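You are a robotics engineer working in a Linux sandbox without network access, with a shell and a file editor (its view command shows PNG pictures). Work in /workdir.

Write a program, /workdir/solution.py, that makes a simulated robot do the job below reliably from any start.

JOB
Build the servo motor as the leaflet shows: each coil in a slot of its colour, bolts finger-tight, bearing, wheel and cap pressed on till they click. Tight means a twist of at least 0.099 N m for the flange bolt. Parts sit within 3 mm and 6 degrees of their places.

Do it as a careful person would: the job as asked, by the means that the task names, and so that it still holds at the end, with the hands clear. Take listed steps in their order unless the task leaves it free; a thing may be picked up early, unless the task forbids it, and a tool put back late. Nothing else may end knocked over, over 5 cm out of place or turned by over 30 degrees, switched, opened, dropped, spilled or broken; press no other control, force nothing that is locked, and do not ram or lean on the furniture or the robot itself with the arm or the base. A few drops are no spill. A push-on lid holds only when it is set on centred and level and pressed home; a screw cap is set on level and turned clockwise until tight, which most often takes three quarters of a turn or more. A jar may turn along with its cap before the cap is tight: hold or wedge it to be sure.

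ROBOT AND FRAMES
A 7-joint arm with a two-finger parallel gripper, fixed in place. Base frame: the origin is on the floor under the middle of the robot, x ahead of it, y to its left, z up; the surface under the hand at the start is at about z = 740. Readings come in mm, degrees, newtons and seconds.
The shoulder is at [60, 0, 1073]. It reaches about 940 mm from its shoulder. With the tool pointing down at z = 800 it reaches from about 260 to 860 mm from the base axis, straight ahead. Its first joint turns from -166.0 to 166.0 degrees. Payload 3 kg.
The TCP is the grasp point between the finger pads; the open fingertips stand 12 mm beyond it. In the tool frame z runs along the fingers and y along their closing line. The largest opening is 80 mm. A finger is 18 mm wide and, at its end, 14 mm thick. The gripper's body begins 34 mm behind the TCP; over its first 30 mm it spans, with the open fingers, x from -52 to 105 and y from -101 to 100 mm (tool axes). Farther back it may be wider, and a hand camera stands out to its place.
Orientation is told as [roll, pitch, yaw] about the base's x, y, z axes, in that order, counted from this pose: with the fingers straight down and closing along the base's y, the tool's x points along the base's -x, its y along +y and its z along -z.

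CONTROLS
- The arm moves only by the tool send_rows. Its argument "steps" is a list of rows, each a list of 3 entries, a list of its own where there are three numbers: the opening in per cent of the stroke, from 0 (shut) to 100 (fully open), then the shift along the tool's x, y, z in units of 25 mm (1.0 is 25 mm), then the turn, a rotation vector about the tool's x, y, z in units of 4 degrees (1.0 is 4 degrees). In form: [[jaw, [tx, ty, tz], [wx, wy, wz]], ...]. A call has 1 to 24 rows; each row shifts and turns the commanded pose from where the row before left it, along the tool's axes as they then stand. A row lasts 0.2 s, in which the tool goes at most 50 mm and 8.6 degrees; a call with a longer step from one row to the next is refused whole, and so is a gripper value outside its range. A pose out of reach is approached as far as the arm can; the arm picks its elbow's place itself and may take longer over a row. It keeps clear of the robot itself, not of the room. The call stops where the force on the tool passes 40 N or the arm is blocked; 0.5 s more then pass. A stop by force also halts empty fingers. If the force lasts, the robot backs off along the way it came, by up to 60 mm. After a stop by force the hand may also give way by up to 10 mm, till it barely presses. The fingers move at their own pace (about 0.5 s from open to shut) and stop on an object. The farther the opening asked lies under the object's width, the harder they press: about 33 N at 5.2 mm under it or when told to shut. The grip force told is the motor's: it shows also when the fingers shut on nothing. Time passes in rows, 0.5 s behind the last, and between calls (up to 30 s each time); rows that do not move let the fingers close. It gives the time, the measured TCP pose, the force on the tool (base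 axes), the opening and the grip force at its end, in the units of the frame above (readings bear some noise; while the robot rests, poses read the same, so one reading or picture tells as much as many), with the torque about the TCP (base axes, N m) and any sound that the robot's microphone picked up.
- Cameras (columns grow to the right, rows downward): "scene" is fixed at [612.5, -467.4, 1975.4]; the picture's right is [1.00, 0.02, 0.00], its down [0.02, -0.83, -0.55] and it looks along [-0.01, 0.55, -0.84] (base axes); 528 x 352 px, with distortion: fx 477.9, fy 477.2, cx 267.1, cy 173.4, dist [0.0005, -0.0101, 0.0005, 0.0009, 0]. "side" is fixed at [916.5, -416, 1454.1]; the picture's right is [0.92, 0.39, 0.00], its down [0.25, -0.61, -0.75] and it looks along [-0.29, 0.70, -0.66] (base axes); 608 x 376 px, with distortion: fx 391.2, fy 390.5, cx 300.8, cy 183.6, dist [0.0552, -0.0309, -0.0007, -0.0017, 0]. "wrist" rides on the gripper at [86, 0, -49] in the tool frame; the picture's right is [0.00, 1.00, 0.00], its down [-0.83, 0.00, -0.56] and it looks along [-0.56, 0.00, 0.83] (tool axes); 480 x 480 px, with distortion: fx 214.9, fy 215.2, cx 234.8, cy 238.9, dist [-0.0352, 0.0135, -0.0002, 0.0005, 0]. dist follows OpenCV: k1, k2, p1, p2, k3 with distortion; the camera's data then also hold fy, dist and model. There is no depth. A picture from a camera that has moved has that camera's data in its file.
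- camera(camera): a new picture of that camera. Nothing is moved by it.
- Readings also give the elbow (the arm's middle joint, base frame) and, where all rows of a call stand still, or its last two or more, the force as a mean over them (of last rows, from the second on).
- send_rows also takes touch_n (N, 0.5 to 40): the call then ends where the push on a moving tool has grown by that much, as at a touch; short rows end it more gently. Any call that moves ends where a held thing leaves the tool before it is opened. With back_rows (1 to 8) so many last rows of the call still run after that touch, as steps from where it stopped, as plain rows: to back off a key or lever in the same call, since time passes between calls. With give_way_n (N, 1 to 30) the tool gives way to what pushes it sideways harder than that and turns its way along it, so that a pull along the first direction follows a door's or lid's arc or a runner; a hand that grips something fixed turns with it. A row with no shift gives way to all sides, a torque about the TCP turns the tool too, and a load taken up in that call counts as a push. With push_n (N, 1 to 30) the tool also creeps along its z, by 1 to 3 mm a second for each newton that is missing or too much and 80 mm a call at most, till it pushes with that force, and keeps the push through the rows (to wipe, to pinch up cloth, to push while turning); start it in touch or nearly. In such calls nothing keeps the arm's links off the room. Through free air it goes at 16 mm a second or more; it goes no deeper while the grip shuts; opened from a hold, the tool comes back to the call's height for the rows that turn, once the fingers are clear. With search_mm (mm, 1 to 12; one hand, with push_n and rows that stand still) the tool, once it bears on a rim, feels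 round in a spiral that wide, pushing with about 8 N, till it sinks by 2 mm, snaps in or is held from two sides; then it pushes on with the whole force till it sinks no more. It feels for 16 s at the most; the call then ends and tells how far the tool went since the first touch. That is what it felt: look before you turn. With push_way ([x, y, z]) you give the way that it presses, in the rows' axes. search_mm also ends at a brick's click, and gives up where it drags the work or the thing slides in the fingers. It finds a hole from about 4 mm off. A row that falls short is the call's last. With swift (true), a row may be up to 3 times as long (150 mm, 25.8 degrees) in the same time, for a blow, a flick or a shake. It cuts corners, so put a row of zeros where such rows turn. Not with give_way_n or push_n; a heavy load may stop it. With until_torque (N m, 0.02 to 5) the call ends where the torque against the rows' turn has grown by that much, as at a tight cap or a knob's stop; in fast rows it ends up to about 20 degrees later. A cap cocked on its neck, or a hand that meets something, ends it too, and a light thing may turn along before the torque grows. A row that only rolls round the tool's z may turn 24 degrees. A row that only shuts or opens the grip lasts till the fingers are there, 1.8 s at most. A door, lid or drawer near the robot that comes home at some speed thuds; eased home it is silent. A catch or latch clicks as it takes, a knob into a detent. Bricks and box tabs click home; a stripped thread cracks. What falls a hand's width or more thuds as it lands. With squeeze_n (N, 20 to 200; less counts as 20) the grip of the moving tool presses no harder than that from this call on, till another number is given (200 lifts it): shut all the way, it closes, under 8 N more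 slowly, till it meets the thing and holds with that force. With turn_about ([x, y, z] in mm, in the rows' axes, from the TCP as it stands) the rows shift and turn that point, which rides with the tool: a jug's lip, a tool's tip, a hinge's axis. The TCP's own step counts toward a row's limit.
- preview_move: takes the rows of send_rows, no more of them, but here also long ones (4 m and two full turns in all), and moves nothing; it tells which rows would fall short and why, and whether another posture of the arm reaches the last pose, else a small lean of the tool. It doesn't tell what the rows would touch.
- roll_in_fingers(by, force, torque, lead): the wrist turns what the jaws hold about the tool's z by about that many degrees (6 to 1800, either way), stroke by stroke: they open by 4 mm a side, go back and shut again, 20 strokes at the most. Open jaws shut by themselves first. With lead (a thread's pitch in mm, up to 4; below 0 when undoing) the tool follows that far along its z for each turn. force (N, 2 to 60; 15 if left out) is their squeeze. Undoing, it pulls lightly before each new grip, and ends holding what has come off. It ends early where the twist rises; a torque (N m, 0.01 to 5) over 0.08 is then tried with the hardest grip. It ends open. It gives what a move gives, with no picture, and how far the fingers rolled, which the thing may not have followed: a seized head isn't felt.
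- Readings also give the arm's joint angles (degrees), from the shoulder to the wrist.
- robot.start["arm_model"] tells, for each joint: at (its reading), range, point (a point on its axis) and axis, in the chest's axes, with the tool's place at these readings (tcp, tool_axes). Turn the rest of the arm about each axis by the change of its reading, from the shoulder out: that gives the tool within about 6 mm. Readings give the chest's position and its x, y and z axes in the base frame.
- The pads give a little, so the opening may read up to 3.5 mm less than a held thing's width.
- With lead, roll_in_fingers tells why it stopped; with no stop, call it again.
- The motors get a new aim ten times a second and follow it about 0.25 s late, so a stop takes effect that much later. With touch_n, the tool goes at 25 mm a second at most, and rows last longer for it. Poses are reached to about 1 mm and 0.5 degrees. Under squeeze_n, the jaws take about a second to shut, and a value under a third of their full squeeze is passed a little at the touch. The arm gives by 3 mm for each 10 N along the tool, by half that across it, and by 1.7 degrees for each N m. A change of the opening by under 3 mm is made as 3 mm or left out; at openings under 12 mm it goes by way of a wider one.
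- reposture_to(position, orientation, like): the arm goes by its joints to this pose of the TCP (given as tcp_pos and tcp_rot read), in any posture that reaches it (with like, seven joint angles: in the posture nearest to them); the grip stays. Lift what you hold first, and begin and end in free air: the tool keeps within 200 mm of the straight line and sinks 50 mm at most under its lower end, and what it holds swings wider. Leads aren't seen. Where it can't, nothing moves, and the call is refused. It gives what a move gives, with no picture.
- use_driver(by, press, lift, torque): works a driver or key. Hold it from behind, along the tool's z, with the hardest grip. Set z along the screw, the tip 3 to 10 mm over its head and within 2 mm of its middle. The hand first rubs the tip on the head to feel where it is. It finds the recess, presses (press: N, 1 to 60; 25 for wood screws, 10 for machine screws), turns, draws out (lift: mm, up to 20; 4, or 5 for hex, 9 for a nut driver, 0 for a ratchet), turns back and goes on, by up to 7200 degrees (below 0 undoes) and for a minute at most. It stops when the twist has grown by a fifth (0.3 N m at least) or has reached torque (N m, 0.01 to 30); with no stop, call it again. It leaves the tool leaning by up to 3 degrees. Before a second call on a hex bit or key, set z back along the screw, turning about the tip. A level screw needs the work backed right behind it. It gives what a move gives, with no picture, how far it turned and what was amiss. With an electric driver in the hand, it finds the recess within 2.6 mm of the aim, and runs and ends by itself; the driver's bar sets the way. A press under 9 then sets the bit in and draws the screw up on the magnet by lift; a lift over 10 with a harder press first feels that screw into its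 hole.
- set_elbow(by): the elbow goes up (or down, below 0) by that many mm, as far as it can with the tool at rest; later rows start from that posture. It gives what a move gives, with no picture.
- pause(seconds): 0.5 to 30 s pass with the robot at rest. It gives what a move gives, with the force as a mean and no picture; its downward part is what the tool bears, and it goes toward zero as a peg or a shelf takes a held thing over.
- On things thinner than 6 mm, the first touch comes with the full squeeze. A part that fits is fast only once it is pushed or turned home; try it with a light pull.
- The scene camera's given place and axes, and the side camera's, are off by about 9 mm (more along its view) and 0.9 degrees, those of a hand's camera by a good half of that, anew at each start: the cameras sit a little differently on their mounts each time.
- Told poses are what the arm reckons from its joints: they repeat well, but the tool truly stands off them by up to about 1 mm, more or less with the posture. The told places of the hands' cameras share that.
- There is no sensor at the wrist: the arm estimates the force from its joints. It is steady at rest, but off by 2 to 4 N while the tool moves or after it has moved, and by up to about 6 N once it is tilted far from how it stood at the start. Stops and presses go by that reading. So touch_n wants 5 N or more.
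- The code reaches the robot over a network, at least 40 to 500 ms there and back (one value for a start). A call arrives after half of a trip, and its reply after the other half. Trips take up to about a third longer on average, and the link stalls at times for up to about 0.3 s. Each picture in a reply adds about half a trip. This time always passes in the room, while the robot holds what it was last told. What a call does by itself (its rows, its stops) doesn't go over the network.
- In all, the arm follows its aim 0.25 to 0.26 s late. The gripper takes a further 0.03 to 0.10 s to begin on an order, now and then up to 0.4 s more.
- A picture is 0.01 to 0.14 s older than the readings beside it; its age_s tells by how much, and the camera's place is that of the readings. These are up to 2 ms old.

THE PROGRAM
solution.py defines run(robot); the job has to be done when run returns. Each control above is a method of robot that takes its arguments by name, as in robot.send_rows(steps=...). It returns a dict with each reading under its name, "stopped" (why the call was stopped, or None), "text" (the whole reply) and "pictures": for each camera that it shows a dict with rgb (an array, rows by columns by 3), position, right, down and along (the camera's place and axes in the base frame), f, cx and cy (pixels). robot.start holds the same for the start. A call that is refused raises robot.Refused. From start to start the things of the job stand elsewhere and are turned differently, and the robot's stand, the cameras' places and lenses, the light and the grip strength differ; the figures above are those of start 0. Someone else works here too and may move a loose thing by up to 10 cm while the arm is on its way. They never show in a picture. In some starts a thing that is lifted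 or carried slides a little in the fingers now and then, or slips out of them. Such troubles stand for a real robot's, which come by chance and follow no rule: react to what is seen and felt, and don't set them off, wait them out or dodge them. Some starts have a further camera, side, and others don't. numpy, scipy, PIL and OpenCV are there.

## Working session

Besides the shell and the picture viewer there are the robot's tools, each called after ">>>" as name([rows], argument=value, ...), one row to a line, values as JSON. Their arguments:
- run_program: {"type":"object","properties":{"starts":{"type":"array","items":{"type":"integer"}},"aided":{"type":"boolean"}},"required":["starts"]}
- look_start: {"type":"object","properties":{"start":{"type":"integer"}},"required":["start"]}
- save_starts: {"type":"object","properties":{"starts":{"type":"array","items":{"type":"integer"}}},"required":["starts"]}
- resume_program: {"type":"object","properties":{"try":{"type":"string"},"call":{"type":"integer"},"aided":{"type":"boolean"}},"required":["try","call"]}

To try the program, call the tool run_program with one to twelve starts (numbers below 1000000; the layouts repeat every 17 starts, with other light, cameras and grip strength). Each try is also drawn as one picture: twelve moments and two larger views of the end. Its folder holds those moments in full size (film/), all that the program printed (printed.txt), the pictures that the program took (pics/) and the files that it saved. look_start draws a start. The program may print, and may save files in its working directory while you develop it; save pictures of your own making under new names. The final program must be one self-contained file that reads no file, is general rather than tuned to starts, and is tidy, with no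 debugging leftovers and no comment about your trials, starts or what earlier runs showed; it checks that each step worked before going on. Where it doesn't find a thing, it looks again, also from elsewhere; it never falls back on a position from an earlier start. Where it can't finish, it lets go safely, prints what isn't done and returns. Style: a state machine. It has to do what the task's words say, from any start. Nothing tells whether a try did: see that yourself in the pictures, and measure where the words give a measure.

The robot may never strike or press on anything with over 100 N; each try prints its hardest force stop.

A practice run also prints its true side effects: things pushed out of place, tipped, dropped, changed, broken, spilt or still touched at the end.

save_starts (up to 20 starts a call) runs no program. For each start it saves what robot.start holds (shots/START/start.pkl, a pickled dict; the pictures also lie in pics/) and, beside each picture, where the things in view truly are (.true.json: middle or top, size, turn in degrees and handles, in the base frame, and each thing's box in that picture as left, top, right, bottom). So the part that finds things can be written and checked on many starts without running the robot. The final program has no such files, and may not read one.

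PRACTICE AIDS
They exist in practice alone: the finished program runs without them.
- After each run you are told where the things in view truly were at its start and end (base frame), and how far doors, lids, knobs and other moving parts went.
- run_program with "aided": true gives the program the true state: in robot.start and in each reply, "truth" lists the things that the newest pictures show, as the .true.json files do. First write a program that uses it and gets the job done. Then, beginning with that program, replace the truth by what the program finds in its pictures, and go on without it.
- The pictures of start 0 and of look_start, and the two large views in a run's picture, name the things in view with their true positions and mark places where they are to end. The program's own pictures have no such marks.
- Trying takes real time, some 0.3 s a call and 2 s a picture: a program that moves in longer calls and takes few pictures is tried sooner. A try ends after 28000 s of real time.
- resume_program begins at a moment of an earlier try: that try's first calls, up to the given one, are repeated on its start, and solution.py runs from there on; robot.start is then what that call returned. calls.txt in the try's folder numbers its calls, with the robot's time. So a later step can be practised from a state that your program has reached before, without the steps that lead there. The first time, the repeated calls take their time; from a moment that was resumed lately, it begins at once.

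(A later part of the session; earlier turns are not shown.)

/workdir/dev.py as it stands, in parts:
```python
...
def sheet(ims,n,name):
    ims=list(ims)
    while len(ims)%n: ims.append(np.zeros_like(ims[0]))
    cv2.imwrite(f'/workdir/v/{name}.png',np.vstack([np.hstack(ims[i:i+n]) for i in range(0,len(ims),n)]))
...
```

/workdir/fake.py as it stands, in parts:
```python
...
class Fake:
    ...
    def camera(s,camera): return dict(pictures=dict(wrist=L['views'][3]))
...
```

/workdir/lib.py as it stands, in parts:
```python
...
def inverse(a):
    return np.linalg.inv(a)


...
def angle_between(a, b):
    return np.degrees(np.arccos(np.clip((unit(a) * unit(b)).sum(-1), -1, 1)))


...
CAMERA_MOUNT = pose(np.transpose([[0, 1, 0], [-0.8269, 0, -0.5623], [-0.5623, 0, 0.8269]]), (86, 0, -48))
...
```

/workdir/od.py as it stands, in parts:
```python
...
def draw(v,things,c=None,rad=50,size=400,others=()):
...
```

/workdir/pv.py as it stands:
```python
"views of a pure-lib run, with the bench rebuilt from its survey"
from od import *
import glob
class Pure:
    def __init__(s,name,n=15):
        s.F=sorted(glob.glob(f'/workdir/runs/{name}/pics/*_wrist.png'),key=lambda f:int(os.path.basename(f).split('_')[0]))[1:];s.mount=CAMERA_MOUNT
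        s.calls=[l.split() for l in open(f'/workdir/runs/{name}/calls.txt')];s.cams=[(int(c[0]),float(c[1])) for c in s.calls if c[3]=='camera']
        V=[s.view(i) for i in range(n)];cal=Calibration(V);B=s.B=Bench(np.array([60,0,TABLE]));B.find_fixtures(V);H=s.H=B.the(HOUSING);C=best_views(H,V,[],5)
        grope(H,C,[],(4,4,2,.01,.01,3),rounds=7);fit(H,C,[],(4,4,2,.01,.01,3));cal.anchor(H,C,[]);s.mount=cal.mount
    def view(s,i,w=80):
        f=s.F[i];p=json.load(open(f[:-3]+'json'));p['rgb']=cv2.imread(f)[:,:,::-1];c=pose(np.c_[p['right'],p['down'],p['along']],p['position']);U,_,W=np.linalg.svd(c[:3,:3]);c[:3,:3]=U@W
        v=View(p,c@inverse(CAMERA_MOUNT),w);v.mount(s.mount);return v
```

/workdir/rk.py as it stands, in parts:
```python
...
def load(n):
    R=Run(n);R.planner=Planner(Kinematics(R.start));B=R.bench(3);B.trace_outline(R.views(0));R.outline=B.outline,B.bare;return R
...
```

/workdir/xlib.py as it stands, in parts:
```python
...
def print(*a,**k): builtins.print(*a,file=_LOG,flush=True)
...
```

>>> run_program(starts=[255,257,259,261,262,263,264,266,267,269,270,271])

```text
start 255: the program ran to its end; ended at 1902 s after 707 calls; force stops 0; side effects: none; picture: runs/028_start255/film.png
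truly, at the start (base frame, mm): red coil middle [539.0, 412.0, 771.0], turned 109.0 degrees; yellow coil middle [359.0, 252.0, 771.0], turned -91.0 degrees; blue coil middle [252.0, 391.0, 771.0], turned 40.0 degrees; red coil middle [353.0, 674.0, 771.0], turned 42.0 degrees; yellow coil middle [536.0, 447.0, 772.0], turned -45.0 degrees; blue coil middle [392.0, 505.0, 774.0], turned 51.0 degrees; red coil middle [223.0, 598.0, 771.0], turned 149.0 degrees; yellow coil middle [527.0, 227.0, 771.0], turned 136.0 degrees; blue coil middle [489.0, 594.0, 771.0], turned -49.0 degrees; servo rotor middle [873.0, 292.0, 810.0], turned -6.0 degrees; busbar ring middle [714.0, 410.0, 747.0], turned 64.0 degrees; rear housing middle [946.0, 93.0, 766.0], turned 6.0 degrees; sealed bearing middle [777.0, 123.0, 745.0], turned -57.0 degrees; flange bolt middle [177.0, 467.0, 746.0], turned -150.0 degrees; flange bolt middle [613.0, 160.0, 746.0], turned -30.0 degrees; flange bolt middle [450.0, 319.0, 746.0], turned 20.0 degrees
truly, at the end (base frame, mm): red coil middle [598.0, 356.0, 823.0], turned 95.0 degrees; yellow coil middle [592.0, 282.0, 823.0], turned -105.0 degrees; blue coil middle [623.0, 349.0, 823.0], turned 55.0 degrees; red coil middle [635.0, 303.0, 823.0], turned -25.0 degrees; yellow coil middle [637.0, 328.0, 823.0], turned 15.0 degrees; blue coil middle [617.0, 284.0, 823.0], turned -65.0 degrees; red coil middle [570.0, 297.0, 823.0], turned -145.0 degrees; yellow coil middle [575.0, 345.0, 823.0], turned 135.0 degrees; blue coil middle [563.0, 322.0, 823.0], turned 175.0 degrees; servo rotor middle [601.0, 318.0, 826.0], turned 7.0 degrees; busbar ring middle [601.0, 320.0, 855.0], turned 65.0 degrees; rear housing middle [601.0, 319.0, 858.0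], turned -45.0 degrees; sealed bearing middle [601.0, 318.0, 871.0], turned -52.0 degrees; flange bolt middle [667.0, 318.0, 851.0], turned -111.0 degrees; flange bolt middle [601.0, 384.0, 851.0], turned -107.0 degrees; flange bolt middle [535.0, 318.0, 851.0], turned 132.0 degrees
The motor is built.

start 257: the program ran to its end; ended at 1661 s after 582 calls; force stops 0; side effects: none; picture: runs/028_start257/film.png
truly, at the start (base frame, mm): red coil middle [504.0, 600.0, 771.0], turned 173.0 degrees; yellow coil middle [267.0, 306.0, 771.0], turned 122.0 degrees; blue coil middle [129.0, 650.0, 771.0], turned -26.0 degrees; red coil middle [183.0, 483.0, 774.0], turned 156.0 degrees; yellow coil middle [351.0, 631.0, 751.0], turned -58.0 degrees; blue coil middle [387.0, 249.0, 774.0], turned 42.0 degrees; red coil middle [448.0, 543.0, 771.0], turned -82.0 degrees; yellow coil middle [116.0, 427.0, 771.0], turned 63.0 degrees; blue coil middle [518.0, 520.0, 771.0], turned 30.0 degrees; servo rotor middle [597.0, 366.0, 810.0], turned -36.0 degrees; busbar ring middle [512.0, 238.0, 747.0], turned -128.0 degrees; rear housing middle [848.0, 166.0, 766.0], turned 54.0 degrees; sealed bearing middle [704.0, 356.0, 745.0], turned -133.0 degrees; flange bolt middle [444.0, 125.0, 746.0], turned -167.0 degrees; flange bolt middle [412.0, 189.0, 746.0], turned 122.0 degrees; flange bolt middle [223.0, 363.0, 746.0], turned -109.0 degrees
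truly, at the end (base frame, mm): red coil middle [494.0, 373.0, 823.0], turned -25.0 degrees; yellow coil middle [433.0, 415.0, 823.0], turned 134.0 degrees; blue coil middle [475.0, 355.0, 823.0], turned -64.0 degrees; red coil middle [457.0, 426.0, 823.0], turned 95.0 degrees; yellow coil middle [450.0, 352.0, 823.0], turned -105.0 degrees; blue coil middle [481.0, 420.0, 823.0], turned 55.0 degrees; red coil middle [429.0, 368.0, 823.0], turned -145.0 degrees; yellow coil middle [496.0, 399.0, 823.0], turned 15.0 degrees; blue coil middle [423.0, 392.0, 823.0], turned 174.0 degrees; servo rotor middle [459.0, 389.0, 826.0], turned -21.0 degrees; busbar ring middle [459.0, 390.0, 855.0], turned -110.0 degrees; rear housing middle [459.0, 389.0, 858.0], turned 45.0 degrees; flange bolt middle [526.0, 389.0, 851.0], turned -82.0 degrees; flange bolt middle [394.0, 389.0, 851.0], turned -55.0 degrees; flange bolt middle [460.0, 323.0, 851.0], turned -71.0 degrees; flange bolt middle [460.0, 455.0, 851.0], turned 104.0 degrees
The motor is built.

start 259: the program ran to its end; ended at 1770 s after 618 calls; force stops 0; side effects: none; picture: runs/028_start259/film.png
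truly, at the start (base frame, mm): red coil middle [674.0, -38.0, 771.0], turned 131.0 degrees; yellow coil middle [770.0, -77.0, 771.0], turned -10.0 degrees; blue coil middle [465.0, 241.0, 771.0], turned 121.0 degrees; red coil middle [586.0, 179.0, 774.0], turned 88.0 degrees; yellow coil middle [635.0, 134.0, 774.0], turned 32.0 degrees; blue coil middle [819.0, -42.0, 771.0], turned -87.0 degrees; red coil middle [582.0, -41.0, 771.0], turned 21.0 degrees; yellow coil middle [788.0, 153.0, 771.0], turned 176.0 degrees; blue coil middle [610.0, 79.0, 774.0], turned 163.0 degrees; servo rotor middle [821.0, -438.0, 765.0], turned -140.0 degrees; busbar ring middle [709.0, -513.0, 747.0], turned -6.0 degrees; rear housing middle [548.0, -608.0, 766.0], turned -127.0 degrees; sealed bearing middle [462.0, -301.0, 745.0], turned 78.0 degrees; flange bolt middle [810.0, -144.0, 746.0], turned -52.0 degrees; flange bolt middle [762.0, -207.0, 746.0], turned -56.0 degrees; flange bolt middle [507.0, -98.0, 748.0], turned 125.0 degrees
truly, at the end (base frame, mm): red coil middle [613.0, -143.0, 823.0], turned 170.0 degrees; yellow coil middle [650.0, -112.0, 823.0], turned 90.0 degrees; blue coil middle [626.0, -121.0, 823.0], turned 130.0 degrees; red coil middle [663.0, -185.0, 823.0], turned -69.0 degrees; yellow coil middle [683.0, -169.0, 823.0], turned -30.0 degrees; blue coil middle [687.0, -143.0, 823.0], turned 10.0 degrees; red coil middle [674.0, -122.0, 823.0], turned 51.0 degrees; yellow coil middle [617.0, -169.0, 823.0], turned -150.0 degrees; blue coil middle [637.0, -185.0, 823.0], turned -110.0 degrees; servo rotor middle [650.0, -150.0, 826.0], turned -50.0 degrees; busbar ring middle [650.0, -151.0, 855.0], turned 77.0 degrees; rear housing middle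 [650.0, -150.0, 858.0], turned -90.0 degrees; sealed bearing middle [650.0, -150.0, 871.0], turned 113.0 degrees; flange bolt middle [697.0, -103.0, 851.0], turned 59.0 degrees; flange bolt middle [603.0, -103.0, 851.0], turned 90.0 degrees; flange bolt middle [697.0, -197.0, 851.0], turned -115.0 degrees
The motor is built.

start 261: the program ran to its end; ended at 2047 s after 759 calls; force stops 0; side effects: none; picture: runs/028_start261/film.png
truly, at the start (base frame, mm): red coil middle [120.0, 571.0, 774.0], turned -105.0 degrees; yellow coil middle [190.0, 417.0, 765.0], turned -154.0 degrees; blue coil middle [113.0, 459.0, 771.0], turned -13.0 degrees; red coil middle [-97.0, 673.0, 771.0], turned -177.0 degrees; yellow coil middle [-11.0, 783.0, 771.0], turned -172.0 degrees; blue coil middle [236.0, 758.0, 771.0], turned 169.0 degrees; red coil middle [100.0, 838.0, 771.0], turned 1.0 degrees; yellow coil middle [185.0, 736.0, 751.0], turned 145.0 degrees; blue coil middle [294.0, 614.0, 771.0], turned 82.0 degrees; servo rotor middle [517.0, 179.0, 810.0], turned 170.0 degrees; busbar ring middle [413.0, 361.0, 747.0], turned 12.0 degrees; rear housing middle [687.0, 297.0, 766.0], turned -66.0 degrees; sealed bearing middle [417.0, 220.0, 745.0], turned -41.0 degrees; flange bolt middle [333.0, 270.0, 746.0], turned -119.0 degrees; flange bolt middle [3.0, 510.0, 746.0], turned -162.0 degrees; flange bolt middle [486.0, 497.0, 746.0], turned -121.0 degrees
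truly, at the end (base frame, mm): red coil middle [287.0, 438.0, 823.0], turned -145.0 degrees; yellow coil middle [292.0, 486.0, 823.0], turned 134.0 degrees; blue coil middle [334.0, 426.0, 823.0], turned -64.0 degrees; red coil middle [315.0, 497.0, 823.0], turned 95.0 degrees; yellow coil middle [354.0, 470.0, 823.0], turned 15.0 degrees; blue coil middle [281.0, 463.0, 823.0], turned 176.0 degrees; red coil middle [352.0, 444.0, 823.0], turned -24.0 degrees; yellow coil middle [308.0, 423.0, 823.0], turned -105.0 degrees; blue coil middle [339.0, 490.0, 823.0], turned 55.0 degrees; servo rotor middle [318.0, 460.0, 826.0], turned -147.0 degrees; busbar ring middle [317.0, 458.0, 855.0], turned 31.0 degrees; rear housing middle [318.0, 460.0, 858.0], turned -45.0 degrees; sealed bearing middle [318.0, 460.0, 871.0], turned -4.0 degrees; flange bolt middle [384.0, 460.0, 851.0], turned -71.0 degrees; flange bolt middle [318.0, 394.0, 851.0], turned -78.0 degrees; flange bolt middle [318.0, 526.0, 851.0], turned -51.0 degrees
Mishaps: 1 x blue coil dropped in grasp, 1 x busbar ring dropped in grasp, 1 x bolt dropped in carry
The motor is built.

start 262: the program ran to its end; ended at 1619 s after 528 calls; force stops 0; side effects: none; picture: runs/028_start262/film.png
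truly, at the start (base frame, mm): red coil middle [171.0, 804.0, 771.0], turned -144.0 degrees; yellow coil middle [427.0, 603.0, 771.0], turned -164.0 degrees; blue coil middle [309.0, 455.0, 771.0], turned 73.0 degrees; red coil middle [366.0, 523.0, 771.0], turned -104.0 degrees; yellow coil middle [154.0, 477.0, 771.0], turned -71.0 degrees; blue coil middle [46.0, 667.0, 771.0], turned 113.0 degrees; red coil middle [245.0, 686.0, 774.0], turned -56.0 degrees; yellow coil middle [292.0, 578.0, 774.0], turned 15.0 degrees; blue coil middle [391.0, 685.0, 771.0], turned 108.0 degrees; servo rotor middle [426.0, 344.0, 810.0], turned -20.0 degrees; busbar ring middle [552.0, 239.0, 747.0], turned -92.0 degrees; rear housing middle [805.0, 221.0, 766.0], turned 174.0 degrees; sealed bearing middle [653.0, 96.0, 745.0], turned 137.0 degrees; flange bolt middle [235.0, 378.0, 746.0], turned -115.0 degrees; flange bolt middle [575.0, 386.0, 746.0], turned -3.0 degrees; flange bolt middle [687.0, 287.0, 746.0], turned -26.0 degrees
truly, at the end (base frame, mm): red coil middle [456.0, 497.0, 823.0], turned 94.0 degrees; yellow coil middle [450.0, 424.0, 823.0], turned -106.0 degrees; blue coil middle [481.0, 490.0, 823.0], turned 54.0 degrees; red coil middle [429.0, 438.0, 823.0], turned -145.0 degrees; yellow coil middle [433.0, 487.0, 823.0], turned 135.0 degrees; blue coil middle [476.0, 426.0, 823.0], turned -65.0 degrees; red coil middle [493.0, 444.0, 823.0], turned -27.0 degrees; yellow coil middle [496.0, 469.0, 823.0], turned 16.0 degrees; blue coil middle [422.0, 463.0, 823.0], turned 175.0 degrees; servo rotor middle [459.0, 460.0, 826.0], turned -14.0 degrees; busbar ring middle [459.0, 459.0, 855.0], turned -106.0 degrees; rear housing middle [459.0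, 460.0, 858.0], turned -135.0 degrees; sealed bearing middle [459.0, 460.0, 871.0], turned 168.0 degrees; flange bolt middle [460.0, 394.0, 851.0], turned -81.0 degrees; flange bolt middle [460.0, 526.0, 851.0], turned 96.0 degrees; flange bolt middle [394.0, 460.0, 851.0], turned 102.0 degrees
The motor is built.

start 263: the program ran to its end; ended at 2263 s after 1069 calls; force stops 0; side effects: sv bearing on the floor; picture: runs/028_start263/film.png
truly, at the start (base frame, mm): red coil middle [224.0, 423.0, 774.0], turned -164.0 degrees; yellow coil middle [46.0, 532.0, 771.0], turned 105.0 degrees; blue coil middle [481.0, 482.0, 771.0], turned -24.0 degrees; red coil middle [401.0, 431.0, 771.0], turned 26.0 degrees; yellow coil middle [311.0, 346.0, 771.0], turned -131.0 degrees; blue coil middle [156.0, 448.0, 774.0], turned 116.0 degrees; red coil middle [283.0, 538.0, 774.0], turned -127.0 degrees; yellow coil middle [171.0, 545.0, 774.0], turned -121.0 degrees; blue coil middle [583.0, 345.0, 771.0], turned 2.0 degrees; servo rotor middle [664.0, 329.0, 810.0], turned -81.0 degrees; busbar ring middle [646.0, -35.0, 747.0], turned -42.0 degrees; rear housing middle [751.0, 128.0, 766.0], turned 76.0 degrees; sealed bearing middle [556.0, 67.0, 745.0], turned -165.0 degrees; flange bolt middle [181.0, 270.0, 746.0], turned -73.0 degrees; flange bolt middle [403.0, 210.0, 746.0], turned 12.0 degrees; flange bolt middle [461.0, 20.0, 746.0], turned -123.0 degrees
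truly, at the end (base frame, mm): red coil middle [429.0, 297.0, 823.0], turned -145.0 degrees; yellow coil middle [496.0, 328.0, 823.0], turned 16.0 degrees; blue coil middle [475.0, 284.0, 823.0], turned -65.0 degrees; red coil middle [494.0, 303.0, 823.0], turned -25.0 degrees; yellow coil middle [450.0, 282.0, 823.0], turned -105.0 degrees; blue coil middle [481.0, 349.0, 823.0], turned 55.0 degrees; red coil middle [456.0, 356.0, 823.0], turned 94.0 degrees; yellow coil middle [433.0, 345.0, 823.0], turned 134.0 degrees; blue coil middle [422.0, 321.0, 823.0], turned 173.0 degrees; servo rotor middle [459.0, 318.0, 826.0], turned -60.0 degrees; busbar ring middle [459.0, 317.0, 855.0], turned -5.0 degrees; rear housing middle [751.0, 128.0, 766.0], turned 76.0 degrees; sealed bearing middle [2328.0, -1749.0, 16.0], turned 136.0 degrees; flange bolt middle [181.0, 270.0, 746.0], turned -73.0 degrees; flange bolt middle [628.0, 120.0, 746.0], turned -41.0 degrees; flange bolt middle [461.0, 20.0, 746.0], turned -123.0 degrees
Mishaps: 1 x red coil dropped in carry, 1 x bolt missed in grasp, 1 x bearing dropped in carry
Not done: 1 x bearing, 1 x rear housing, 4 x bolt, 1 x wheel, 1 x cap

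start 264: the program ran to its end; ended at 1545 s after 542 calls; force stops 1, the hardest at 40 N; side effects: none; picture: runs/028_start264/film.png
truly, at the start (base frame, mm): red coil middle [446.0, 605.0, 771.0], turned 70.0 degrees; yellow coil middle [67.0, 658.0, 771.0], turned -37.0 degrees; blue coil middle [76.0, 584.0, 771.0], turned 22.0 degrees; red coil middle [544.0, 559.0, 771.0], turned 77.0 degrees; yellow coil middle [332.0, 629.0, 774.0], turned 26.0 degrees; blue coil middle [261.0, 513.0, 774.0], turned -42.0 degrees; red coil middle [286.0, 792.0, 771.0], turned 83.0 degrees; yellow coil middle [252.0, 710.0, 774.0], turned -62.0 degrees; blue coil middle [117.0, 529.0, 771.0], turned -61.0 degrees; servo rotor middle [572.0, 109.0, 810.0], turned -142.0 degrees; busbar ring middle [505.0, 317.0, 747.0], turned 85.0 degrees; rear housing middle [749.0, 246.0, 766.0], turned -54.0 degrees; sealed bearing middle [668.0, 130.0, 745.0], turned 26.0 degrees; flange bolt middle [328.0, 298.0, 746.0], turned -170.0 degrees; flange bolt middle [512.0, 647.0, 746.0], turned 75.0 degrees; flange bolt middle [345.0, 409.0, 746.0], turned -73.0 degrees
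truly, at the end (base frame, mm): red coil middle [456.0, 496.0, 823.0], turned 95.0 degrees; yellow coil middle [449.0, 424.0, 823.0], turned -105.0 degrees; blue coil middle [481.0, 490.0, 823.0], turned 56.0 degrees; red coil middle [493.0, 444.0, 823.0], turned -25.0 degrees; yellow coil middle [496.0, 470.0, 823.0], turned 15.0 degrees; blue coil middle [422.0, 463.0, 823.0], turned 175.0 degrees; red coil middle [428.0, 438.0, 823.0], turned -145.0 degrees; yellow coil middle [433.0, 486.0, 823.0], turned 134.0 degrees; blue coil middle [476.0, 426.0, 823.0], turned -65.0 degrees; servo rotor middle [460.0, 460.0, 826.0], turned -93.0 degrees; busbar ring middle [458.0, 460.0, 855.0], turned 96.0 degrees; rear housing middle [459.0, 460.0, 858.0], turned -45.0 degrees; sealed bearing middle [460.0, 460.0, 871.0], turned 66.0 degrees; flange bolt middle [394.0, 460.0, 851.0], turned 118.0 degrees; flange bolt middle [526.0, 460.0, 851.0], turned -75.0 degrees; flange bolt middle [460.0, 394.0, 851.0], turned -56.0 degrees
The motor is built.

start 266: the program ran to its end; ended at 1559 s after 525 calls; force stops 0; side effects: none; picture: runs/028_start266/film.png
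truly, at the start (base frame, mm): red coil middle [409.0, 453.0, 771.0], turned 128.0 degrees; yellow coil middle [138.0, 541.0, 771.0], turned -96.0 degrees; blue coil middle [526.0, 556.0, 771.0], turned 125.0 degrees; red coil middle [468.0, 639.0, 771.0], turned 92.0 degrees; yellow coil middle [163.0, 478.0, 771.0], turned 20.0 degrees; blue coil middle [245.0, 403.0, 771.0], turned -70.0 degrees; red coil middle [201.0, 552.0, 774.0], turned 103.0 degrees; yellow coil middle [310.0, 734.0, 771.0], turned 71.0 degrees; blue coil middle [677.0, 489.0, 771.0], turned -26.0 degrees; servo rotor middle [676.0, 392.0, 810.0], turned 58.0 degrees; busbar ring middle [591.0, 243.0, 747.0], turned 153.0 degrees; rear housing middle [789.0, 230.0, 766.0], turned -53.0 degrees; sealed bearing middle [774.0, 85.0, 745.0], turned 100.0 degrees; flange bolt middle [370.0, 404.0, 746.0], turned -29.0 degrees; flange bolt middle [321.0, 354.0, 746.0], turned -155.0 degrees; flange bolt middle [383.0, 302.0, 748.0], turned -66.0 degrees
truly, at the end (base frame, mm): red coil middle [564.0, 373.0, 823.0], turned -25.0 degrees; yellow coil middle [504.0, 416.0, 823.0], turned 135.0 degrees; blue coil middle [552.0, 419.0, 823.0], turned 55.0 degrees; red coil middle [500.0, 367.0, 823.0], turned -146.0 degrees; yellow coil middle [521.0, 353.0, 823.0], turned -104.0 degrees; blue coil middle [546.0, 355.0, 823.0], turned -65.0 degrees; red coil middle [527.0, 426.0, 823.0], turned 95.0 degrees; yellow coil middle [566.0, 399.0, 823.0], turned 16.0 degrees; blue coil middle [493.0, 393.0, 823.0], turned 175.0 degrees; servo rotor middle [530.0, 389.0, 826.0], turned 57.0 degrees; busbar ring middle [529.0, 388.0, 855.0], turned 172.0 degrees; rear housing middle [530.0, 389.0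, 858.0], turned -45.0 degrees; sealed bearing middle [530.0, 389.0, 871.0], turned 134.0 degrees; flange bolt middle [464.0, 389.0, 851.0], turned 121.0 degrees; flange bolt middle [596.0, 389.0, 851.0], turned -51.0 degrees; flange bolt middle [530.0, 455.0, 851.0], turned 98.0 degrees
The motor is built.

start 267: the program ran to its end; ended at 1557 s after 534 calls; force stops 0; side effects: none; picture: runs/028_start267/film.png
truly, at the start (base frame, mm): red coil middle [75.0, 740.0, 771.0], turned 21.0 degrees; yellow coil middle [317.0, 528.0, 771.0], turned 140.0 degrees; blue coil middle [291.0, 732.0, 771.0], turned 20.0 degrees; red coil middle [355.0, 509.0, 771.0], turned 96.0 degrees; yellow coil middle [196.0, 373.0, 771.0], turned -59.0 degrees; blue coil middle [290.0, 458.0, 771.0], turned 158.0 degrees; red coil middle [306.0, 648.0, 771.0], turned -42.0 degrees; yellow coil middle [153.0, 516.0, 774.0], turned -1.0 degrees; blue coil middle [170.0, 563.0, 774.0], turned 54.0 degrees; servo rotor middle [525.0, 390.0, 810.0], turned -170.0 degrees; busbar ring middle [443.0, 256.0, 747.0], turned -114.0 degrees; rear housing middle [735.0, 124.0, 766.0], turned 165.0 degrees; sealed bearing middle [654.0, 295.0, 745.0], turned 70.0 degrees; flange bolt middle [287.0, 201.0, 746.0], turned 129.0 degrees; flange bolt middle [67.0, 437.0, 746.0], turned -154.0 degrees; flange bolt middle [561.0, 180.0, 746.0], turned 146.0 degrees
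truly, at the end (base frame, mm): red coil middle [358.0, 367.0, 823.0], turned -145.0 degrees; yellow coil middle [363.0, 415.0, 823.0], turned 134.0 degrees; blue coil middle [351.0, 392.0, 823.0], turned 175.0 degrees; red coil middle [386.0, 426.0, 823.0], turned 95.0 degrees; yellow coil middle [379.0, 353.0, 823.0], turned -105.0 degrees; blue coil middle [411.0, 420.0, 823.0], turned 55.0 degrees; red coil middle [423.0, 373.0, 823.0], turned -25.0 degrees; yellow coil middle [425.0, 399.0, 823.0], turned 15.0 degrees; blue coil middle [405.0, 355.0, 823.0], turned -65.0 degrees; servo rotor middle [389.0, 389.0, 827.0], turned -168.0 degrees; busbar ring middle [387.0, 388.0, 855.0], turned -103.0 degrees; rear housing middle [389.0, 389.0, 858.0], turned -135.0 degrees; sealed bearing middle [389.0, 389.0, 871.0], turned 84.0 degrees; flange bolt middle [389.0, 323.0, 851.0], turned -63.0 degrees; flange bolt middle [323.0, 389.0, 851.0], turned -76.0 degrees; flange bolt middle [389.0, 455.0, 851.0], turned -56.0 degrees
Mishaps: 1 x yellow coil dropped in grasp
The motor is built.

start 269: the program ran to its end; ended at 1812 s after 630 calls; force stops 0; side effects: none; picture: runs/028_start269/film.png
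truly, at the start (base frame, mm): red coil middle [86.0, 478.0, 771.0], turned -90.0 degrees; yellow coil middle [500.0, 586.0, 771.0], turned -64.0 degrees; blue coil middle [204.0, 389.0, 771.0], turned 152.0 degrees; red coil middle [85.0, 612.0, 771.0], turned -52.0 degrees; yellow coil middle [285.0, 480.0, 774.0], turned -27.0 degrees; blue coil middle [370.0, 454.0, 771.0], turned 88.0 degrees; red coil middle [411.0, 628.0, 771.0], turned 156.0 degrees; yellow coil middle [237.0, 541.0, 774.0], turned -53.0 degrees; blue coil middle [427.0, 271.0, 771.0], turned 32.0 degrees; servo rotor middle [638.0, 409.0, 810.0], turned 89.0 degrees; busbar ring middle [483.0, 101.0, 747.0], turned 121.0 degrees; rear housing middle [795.0, 181.0, 766.0], turned -66.0 degrees; sealed bearing middle [537.0, 507.0, 745.0], turned 27.0 degrees; flange bolt middle [528.0, 231.0, 746.0], turned -44.0 degrees; flange bolt middle [151.0, 416.0, 746.0], turned -82.0 degrees; flange bolt middle [618.0, 243.0, 746.0], turned 74.0 degrees
truly, at the end (base frame, mm): red coil middle [429.0, 367.0, 823.0], turned -145.0 degrees; yellow coil middle [433.0, 415.0, 823.0], turned 134.0 degrees; blue coil middle [481.0, 419.0, 823.0], turned 55.0 degrees; red coil middle [494.0, 373.0, 823.0], turned -25.0 degrees; yellow coil middle [450.0, 353.0, 823.0], turned -105.0 degrees; blue coil middle [476.0, 355.0, 823.0], turned -65.0 degrees; red coil middle [457.0, 426.0, 823.0], turned 95.0 degrees; yellow coil middle [496.0, 399.0, 823.0], turned 15.0 degrees; blue coil middle [422.0, 392.0, 823.0], turned 175.0 degrees; servo rotor middle [460.0, 389.0, 826.0], turned 92.0 degrees; busbar ring middle [459.0, 390.0, 855.0], turned 131.0 degrees; rear housing middle [460.0, 389.0,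 858.0], turned -45.0 degrees; sealed bearing middle [460.0, 389.0, 871.0], turned 15.0 degrees; flange bolt middle [394.0, 389.0, 851.0], turned 113.0 degrees; flange bolt middle [460.0, 323.0, 851.0], turned -57.0 degrees; flange bolt middle [460.0, 455.0, 851.0], turned -20.0 degrees
Mishaps: 1 x blue coil dropped in carry, 1 x rotor dropped in grasp
The motor is built.

start 270: the program ran to its end; ended at 1648 s after 548 calls; force stops 0; side effects: none; picture: runs/028_start270/film.png
truly, at the start (base frame, mm): red coil middle [375.0, 479.0, 774.0], turned 53.0 degrees; yellow coil middle [107.0, 460.0, 771.0], turned -149.0 degrees; blue coil middle [525.0, 485.0, 771.0], turned 112.0 degrees; red coil middle [152.0, 421.0, 771.0], turned -147.0 degrees; yellow coil middle [438.0, 578.0, 771.0], turned -34.0 degrees; blue coil middle [285.0, 278.0, 771.0], turned 82.0 degrees; red coil middle [383.0, 306.0, 771.0], turned 135.0 degrees; yellow coil middle [374.0, 626.0, 771.0], turned 86.0 degrees; blue coil middle [675.0, 375.0, 771.0], turned -142.0 degrees; servo rotor middle [475.0, 202.0, 810.0], turned -40.0 degrees; busbar ring middle [569.0, 147.0, 747.0], turned -140.0 degrees; rear housing middle [857.0, 238.0, 766.0], turned -87.0 degrees; sealed bearing middle [794.0, 28.0, 745.0], turned 167.0 degrees; flange bolt middle [595.0, 464.0, 746.0], turned 129.0 degrees; flange bolt middle [633.0, 204.0, 746.0], turned -170.0 degrees; flange bolt middle [230.0, 352.0, 746.0], turned -69.0 degrees
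truly, at the end (base frame, mm): red coil middle [564.0, 302.0, 823.0], turned -24.0 degrees; yellow coil middle [504.0, 345.0, 823.0], turned 134.0 degrees; blue coil middle [547.0, 284.0, 823.0], turned -65.0 degrees; red coil middle [499.0, 297.0, 823.0], turned -145.0 degrees; yellow coil middle [567.0, 328.0, 823.0], turned 15.0 degrees; blue coil middle [552.0, 349.0, 823.0], turned 55.0 degrees; red coil middle [527.0, 356.0, 823.0], turned 95.0 degrees; yellow coil middle [521.0, 282.0, 823.0], turned -105.0 degrees; blue coil middle [493.0, 321.0, 823.0], turned 175.0 degrees; servo rotor middle [530.0, 318.0, 826.0], turned -41.0 degrees; busbar ring middle [529.0, 317.0, 855.0], turned -108.0 degrees; rear housing middle [530.0, 318.0, 858.0], turned -45.0 degrees; sealed bearing middle [530.0, 318.0, 871.0], turned -161.0 degrees; flange bolt middle [464.0, 318.0, 851.0], turned 94.0 degrees; flange bolt middle [596.0, 318.0, 851.0], turned -92.0 degrees; flange bolt middle [530.0, 252.0, 851.0], turned -82.0 degrees
Mishaps: 1 x busbar ring missed in grasp
The motor is built.

start 271: the program ran to its end; ended at 1741 s after 617 calls; force stops 1, the hardest at 40 N; side effects: none; picture: runs/028_start271/film.png
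truly, at the start (base frame, mm): red coil middle [431.0, 587.0, 771.0], turned -51.0 degrees; yellow coil middle [258.0, 503.0, 771.0], turned 99.0 degrees; blue coil middle [332.0, 558.0, 771.0], turned 141.0 degrees; red coil middle [137.0, 408.0, 771.0], turned -93.0 degrees; yellow coil middle [359.0, 662.0, 771.0], turned -92.0 degrees; blue coil middle [167.0, 804.0, 751.0], turned -173.0 degrees; red coil middle [180.0, 361.0, 751.0], turned -68.0 degrees; yellow coil middle [327.0, 347.0, 771.0], turned 19.0 degrees; blue coil middle [39.0, 715.0, 771.0], turned 0.0 degrees; servo rotor middle [599.0, 421.0, 810.0], turned -49.0 degrees; busbar ring middle [450.0, 334.0, 747.0], turned -108.0 degrees; rear housing middle [789.0, 277.0, 766.0], turned -157.0 degrees; sealed bearing middle [379.0, 236.0, 745.0], turned 14.0 degrees; flange bolt middle [302.0, 234.0, 746.0], turned -74.0 degrees; flange bolt middle [92.0, 463.0, 746.0], turned 93.0 degrees; flange bolt middle [508.0, 429.0, 746.0], turned -82.0 degrees
truly, at the end (base frame, mm): red coil middle [423.0, 444.0, 823.0], turned -25.0 degrees; yellow coil middle [363.0, 486.0, 823.0], turned 135.0 degrees; blue coil middle [351.0, 463.0, 823.0], turned 175.0 degrees; red coil middle [358.0, 439.0, 823.0], turned -145.0 degrees; yellow coil middle [379.0, 424.0, 823.0], turned -104.0 degrees; blue coil middle [410.0, 490.0, 823.0], turned 54.0 degrees; red coil middle [386.0, 497.0, 823.0], turned 94.0 degrees; yellow coil middle [425.0, 469.0, 823.0], turned 14.0 degrees; blue coil middle [405.0, 426.0, 823.0], turned -64.0 degrees; servo rotor middle [389.0, 459.0, 826.0], turned -33.0 degrees; busbar ring middle [388.0, 459.0, 855.0], turned -121.0 degrees; rear housing middle [389.0, 460.0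, 858.0], turned -135.0 degrees; sealed bearing middle [389.0, 459.0, 871.0], turned 39.0 degrees; flange bolt middle [323.0, 460.0, 851.0], turned 152.0 degrees; flange bolt middle [389.0, 394.0, 851.0], turned -39.0 degrees; flange bolt middle [389.0, 526.0, 851.0], turned 160.0 degrees
The motor is built.
```

```bash
cd /workdir; (python3 fin.py 028_start255 028_start257 028_start259 028_start261 028_start262 028_start264 > /tmp/f1.txt 2>&1) & 
cd /workdir; python3 fin.py 028_start266 028_start267 028_start269 028_start270 028_start271 > /tmp/f2.txt 2>&1; wait; cat /tmp/f1.txt /tmp/f2.txt; python3 - 028_start263 <<'EOF'
import sys,json,glob,os
r=sys.argv[1];C=[l.split() for l in open(f'/workdir/runs/{r}/calls.txt')]
F=sorted(glob.glob(f'/workdir/runs/{r}/pics/*_wrist.png'),key=lambda f:int(os.path.basename(f).split('_')[0]))[1:]
k=0;t=0;seg=[]
for c in C:
    d=float(c[1])-t;t=float(c[1])
    if c[3]=='camera':
        p=json.load(open(F[k][:-3]+'json'))['position']
        if 100<=k<128: print(k,c[0],t,' '.join(seg),[round(x) for x in p])
        seg=[];k+=1
    else: seg.append(c[3][:2].replace('se','')+f'{d:.1f}')
EOF
```

```text
028_start255 pics 11 rear [-0.14  0.37 92.05] bolts 82.8(0.54) 82.7(0.59) 82.6(0.67) 82.7(0.58) wheel [ -0.24   0.02 147.46] tilt1.1 s0.71 cap [ -0.33  -0.39 131.26] tilt0.4 s0.83
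028_start257 pics 10 rear [-0.19  0.85 91.78] bolts 82.8(0.71) 83.2(0.64) 82.5(0.67) 82.5(0.37) wheel [ -0.63   0.45 146.6 ] tilt1.3 s0.75 cap [ -0.98   0.07 130.96] tilt0.5 s0.78
028_start259 pics 10 rear [-0.62  0.6  92.02] bolts 83.0(0.32) 83.2(0.57) 81.7(0.73) 83.0(0.66) wheel [ -0.4    0.58 146.82] tilt2.3 s0.70 cap [  0.29  -0.15 131.7 ] tilt0.6 s0.72
028_start261 pics 10 rear [-0.34  0.05 92.26] bolts 82.1(0.58) 82.9(0.59) 82.9(0.60) 82.6(0.50) wheel [ -0.23   0.22 147.44] tilt2.5 s0.72 cap [ -0.78  -0.35 132.45] tilt0.6 s0.76
028_start262 pics 16 rear [ 0.06  0.3  92.06] bolts 82.4(0.71) 82.5(0.62) 82.3(0.60) 82.3(0.61) wheel [ -0.06   0.18 146.38] tilt0.8 s0.79 cap [  0.23   0.08 130.44] tilt0.6 s0.82
028_start264 pics 10 rear [-0.12 -0.17 91.92] bolts 82.7(0.66) 82.7(0.63) 82.6(0.63) 83.4(0.61) wheel [ -0.28  -0.28 146.51] tilt3.0 s0.82 cap [  1.44   0.07 129.9 ] tilt3.5 s0.71
028_start266 pics 10 rear [-0.61 -0.08 91.84] bolts 82.3(0.70) 82.1(0.39) 82.3(0.49) 81.4(0.77) wheel [ -0.66   0.21 146.1 ] tilt2.5 s0.84 cap [  0.08   0.25 130.77] tilt1.2 s0.65
028_start267 pics 10 rear [-0.06  0.09 92.29] bolts 81.7(0.63) 82.4(0.38) 82.4(0.61) 80.9(0.66) wheel [ -0.16  -0.08 145.7 ] tilt2.4 s0.89 cap [  0.76   0.36 130.84] tilt0.5 s0.79
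028_start269 pics 10 rear [-0.65 -0.47 91.31] bolts 82.1(0.32) 83.1(0.66) 82.9(0.67) 83.3(0.68) wheel [ -0.06  -0.28 146.71] tilt2.1 s0.72 cap [  0.91   0.5  131.56] tilt0.7 s0.78
028_start270 pics 10 rear [-0.43  0.1  92.02] bolts 82.2(0.58) 82.2(0.61) 82.4(0.67) 82.1(0.52) wheel [ -0.43  -0.28 146.4 ] tilt2.2 s0.78 cap [ -0.75  -0.07 130.14] tilt0.3 s0.82
028_start271 pics 10 rear [-0.42  0.38 91.88] bolts 83.0(0.54) 82.9(0.56) 82.1(0.70) 82.8(0.66) wheel [ -0.49   0.04 146.4 ] tilt0.5 s0.78 cap [  0.15  -0.33 130.84] tilt0.3 s0.79
100 349 666.4 12.8 [598, 464, 938]
101 352 672.9 5.5 0.9 [483, 356, 885]
102 354 677.2 4.2 [510, 410, 910]
103 361 689.5 1.9 4.3 1.1 1.5 1.8 1.7 [411, 361, 983]
104 364 696.5 5.5 1.4 [610, 476, 983]
105 366 699.5 2.9 [673, 324, 930]
106 371 709.1 5.5 1.5 re1.3 re1.2 [348, 513, 930]
107 373 713.8 4.6 [0, 297, 1063]
108 375 715.4 1.6 [131, 295, 1062]
109 377 717.1 1.6 [250, 238, 1062]
110 379 718.8 1.6 [333, 136, 1063]
111 381 720.4 1.6 [364, 9, 1064]
112 384 727.2 5.4 1.4 [749, -24, 1040]
113 386 729.1 1.8 [724, 188, 1040]
114 388 731.0 1.8 [634, 383, 1040]
115 390 732.8 1.8 [489, 540, 1040]
116 392 734.7 1.8 [303, 645, 1041]
117 394 736.7 2.0 [94, 689, 1040]
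118 396 738.6 1.8 [-120, 665, 1040]
119 398 758.0 19.3 [610, 456, 938]
120 403 767.1 5.5 1.0 re1.3 re1.2 [495, 349, 885]
121 411 796.0 15.0 2.2 4.3 2.4 0.9 2.0 2.1 [408, 408, 984]
122 413 800.6 4.6 [581, 310, 984]
123 415 804.2 3.5 [622, 466, 984]
124 417 808.2 4.0 [668, 159, 890]
125 419 821.2 13.0 [629, 402, 940]
126 421 826.2 4.9 [500, 342, 885]
127 429 851.1 12.7 1.3 4.3 2.3 1.0 1.8 1.4 [472, 305, 983]
```

View /workdir/runs/028_start263/film.png

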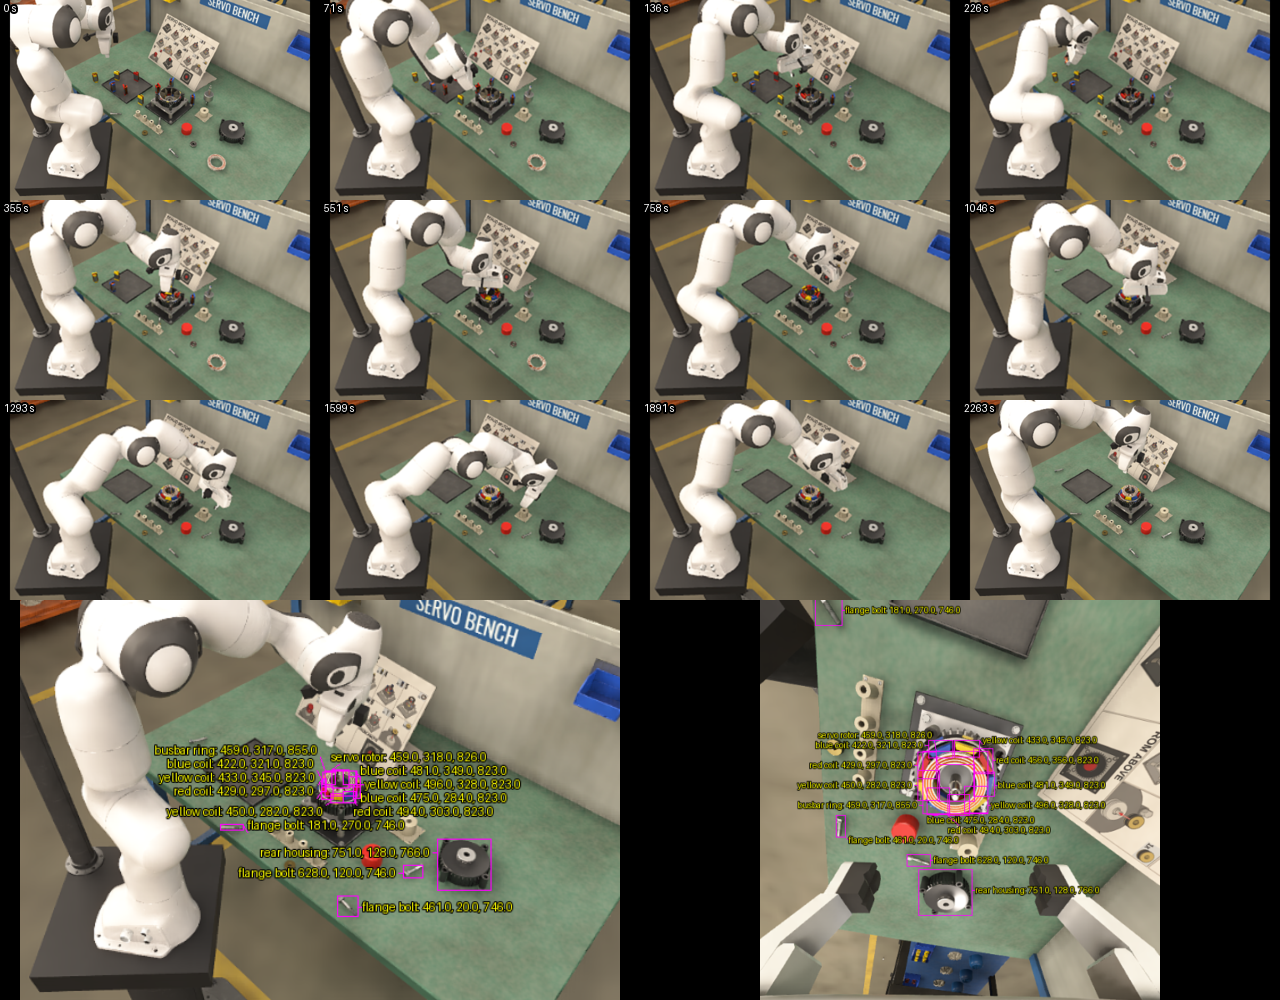

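```bash
cd /workdir && cat > q.py <<'EOF'
from pv import *
name='028_start263'
P=Pure.__new__(Pure);P.mount=CAMERA_MOUNT
P.F=sorted(glob.glob(f'/workdir/runs/{name}/pics/*_wrist.png'),key=lambda f:int(os.path.basename(f).split('_')[0]))[1:]
C=[l.split() for l in open(f'/workdir/runs/{name}/calls.txt')];k=0;t=0;seg=[];ims=[]
for c in C:
    d=float(c[1])-t;t=float(c[1])
    if c[3]=='camera':
        if 975<t<1075:
            v=P.view(k);T=v.camera@inverse(CAMERA_MOUNT);print(k,c[0],t,' '.join(seg),T[:3,3].round(),round(float(angle_between(T[:3,2],-Z))))
            im=draw(v,[],size=260);cv2.putText(im,f'{k}',(4,20),0,.6,(0,255,255),2);ims.append(im)
        seg=[];k+=1
    else: seg.append(c[3][:2].replace('se','')+f'{d:.1f}')
sheet(ims[:18],6,'q')
EOF
timeout 100 python3 q.py | head -20
```

```text
145 500 983.9 1.4 0.9 5.3 2.2 1.0 1.0 0.9 1.4 1.2 [459. 319. 954.] 1
146 503 990.9 5.6 1.4 [468. 318. 935.] 8
147 505 994.2 3.2 [559.  61. 815.] 12
148 507 996.6 2.3 [555.  67. 830.] 0
149 512 1004.4 0.9 4.3 1.0 1.5 [555.  67. 814.] 0
150 517 1009.8 1.3 1.0 1.4 1.6 [592.  72. 924.] 8
151 520 1015.1 3.7 re1.5 [555. -22. 901.] 12
152 522 1017.9 2.8 [474.  26. 901.] 12
153 524 1021.7 3.7 [538. 103. 923.] 8
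154 526 1028.6 6.8 [513. 248. 885.] 8
155 528 1034.2 5.5 [518. 228. 885.] 8
156 536 1063.3 11.6 4.4 4.2 3.0 1.0 1.9 2.9 [480. 228. 924.] 8
157 539 1068.8 4.0 re1.5 [579. 128. 865.] 30
158 541 1072.1 3.3 [547. 246. 924.] 8
```

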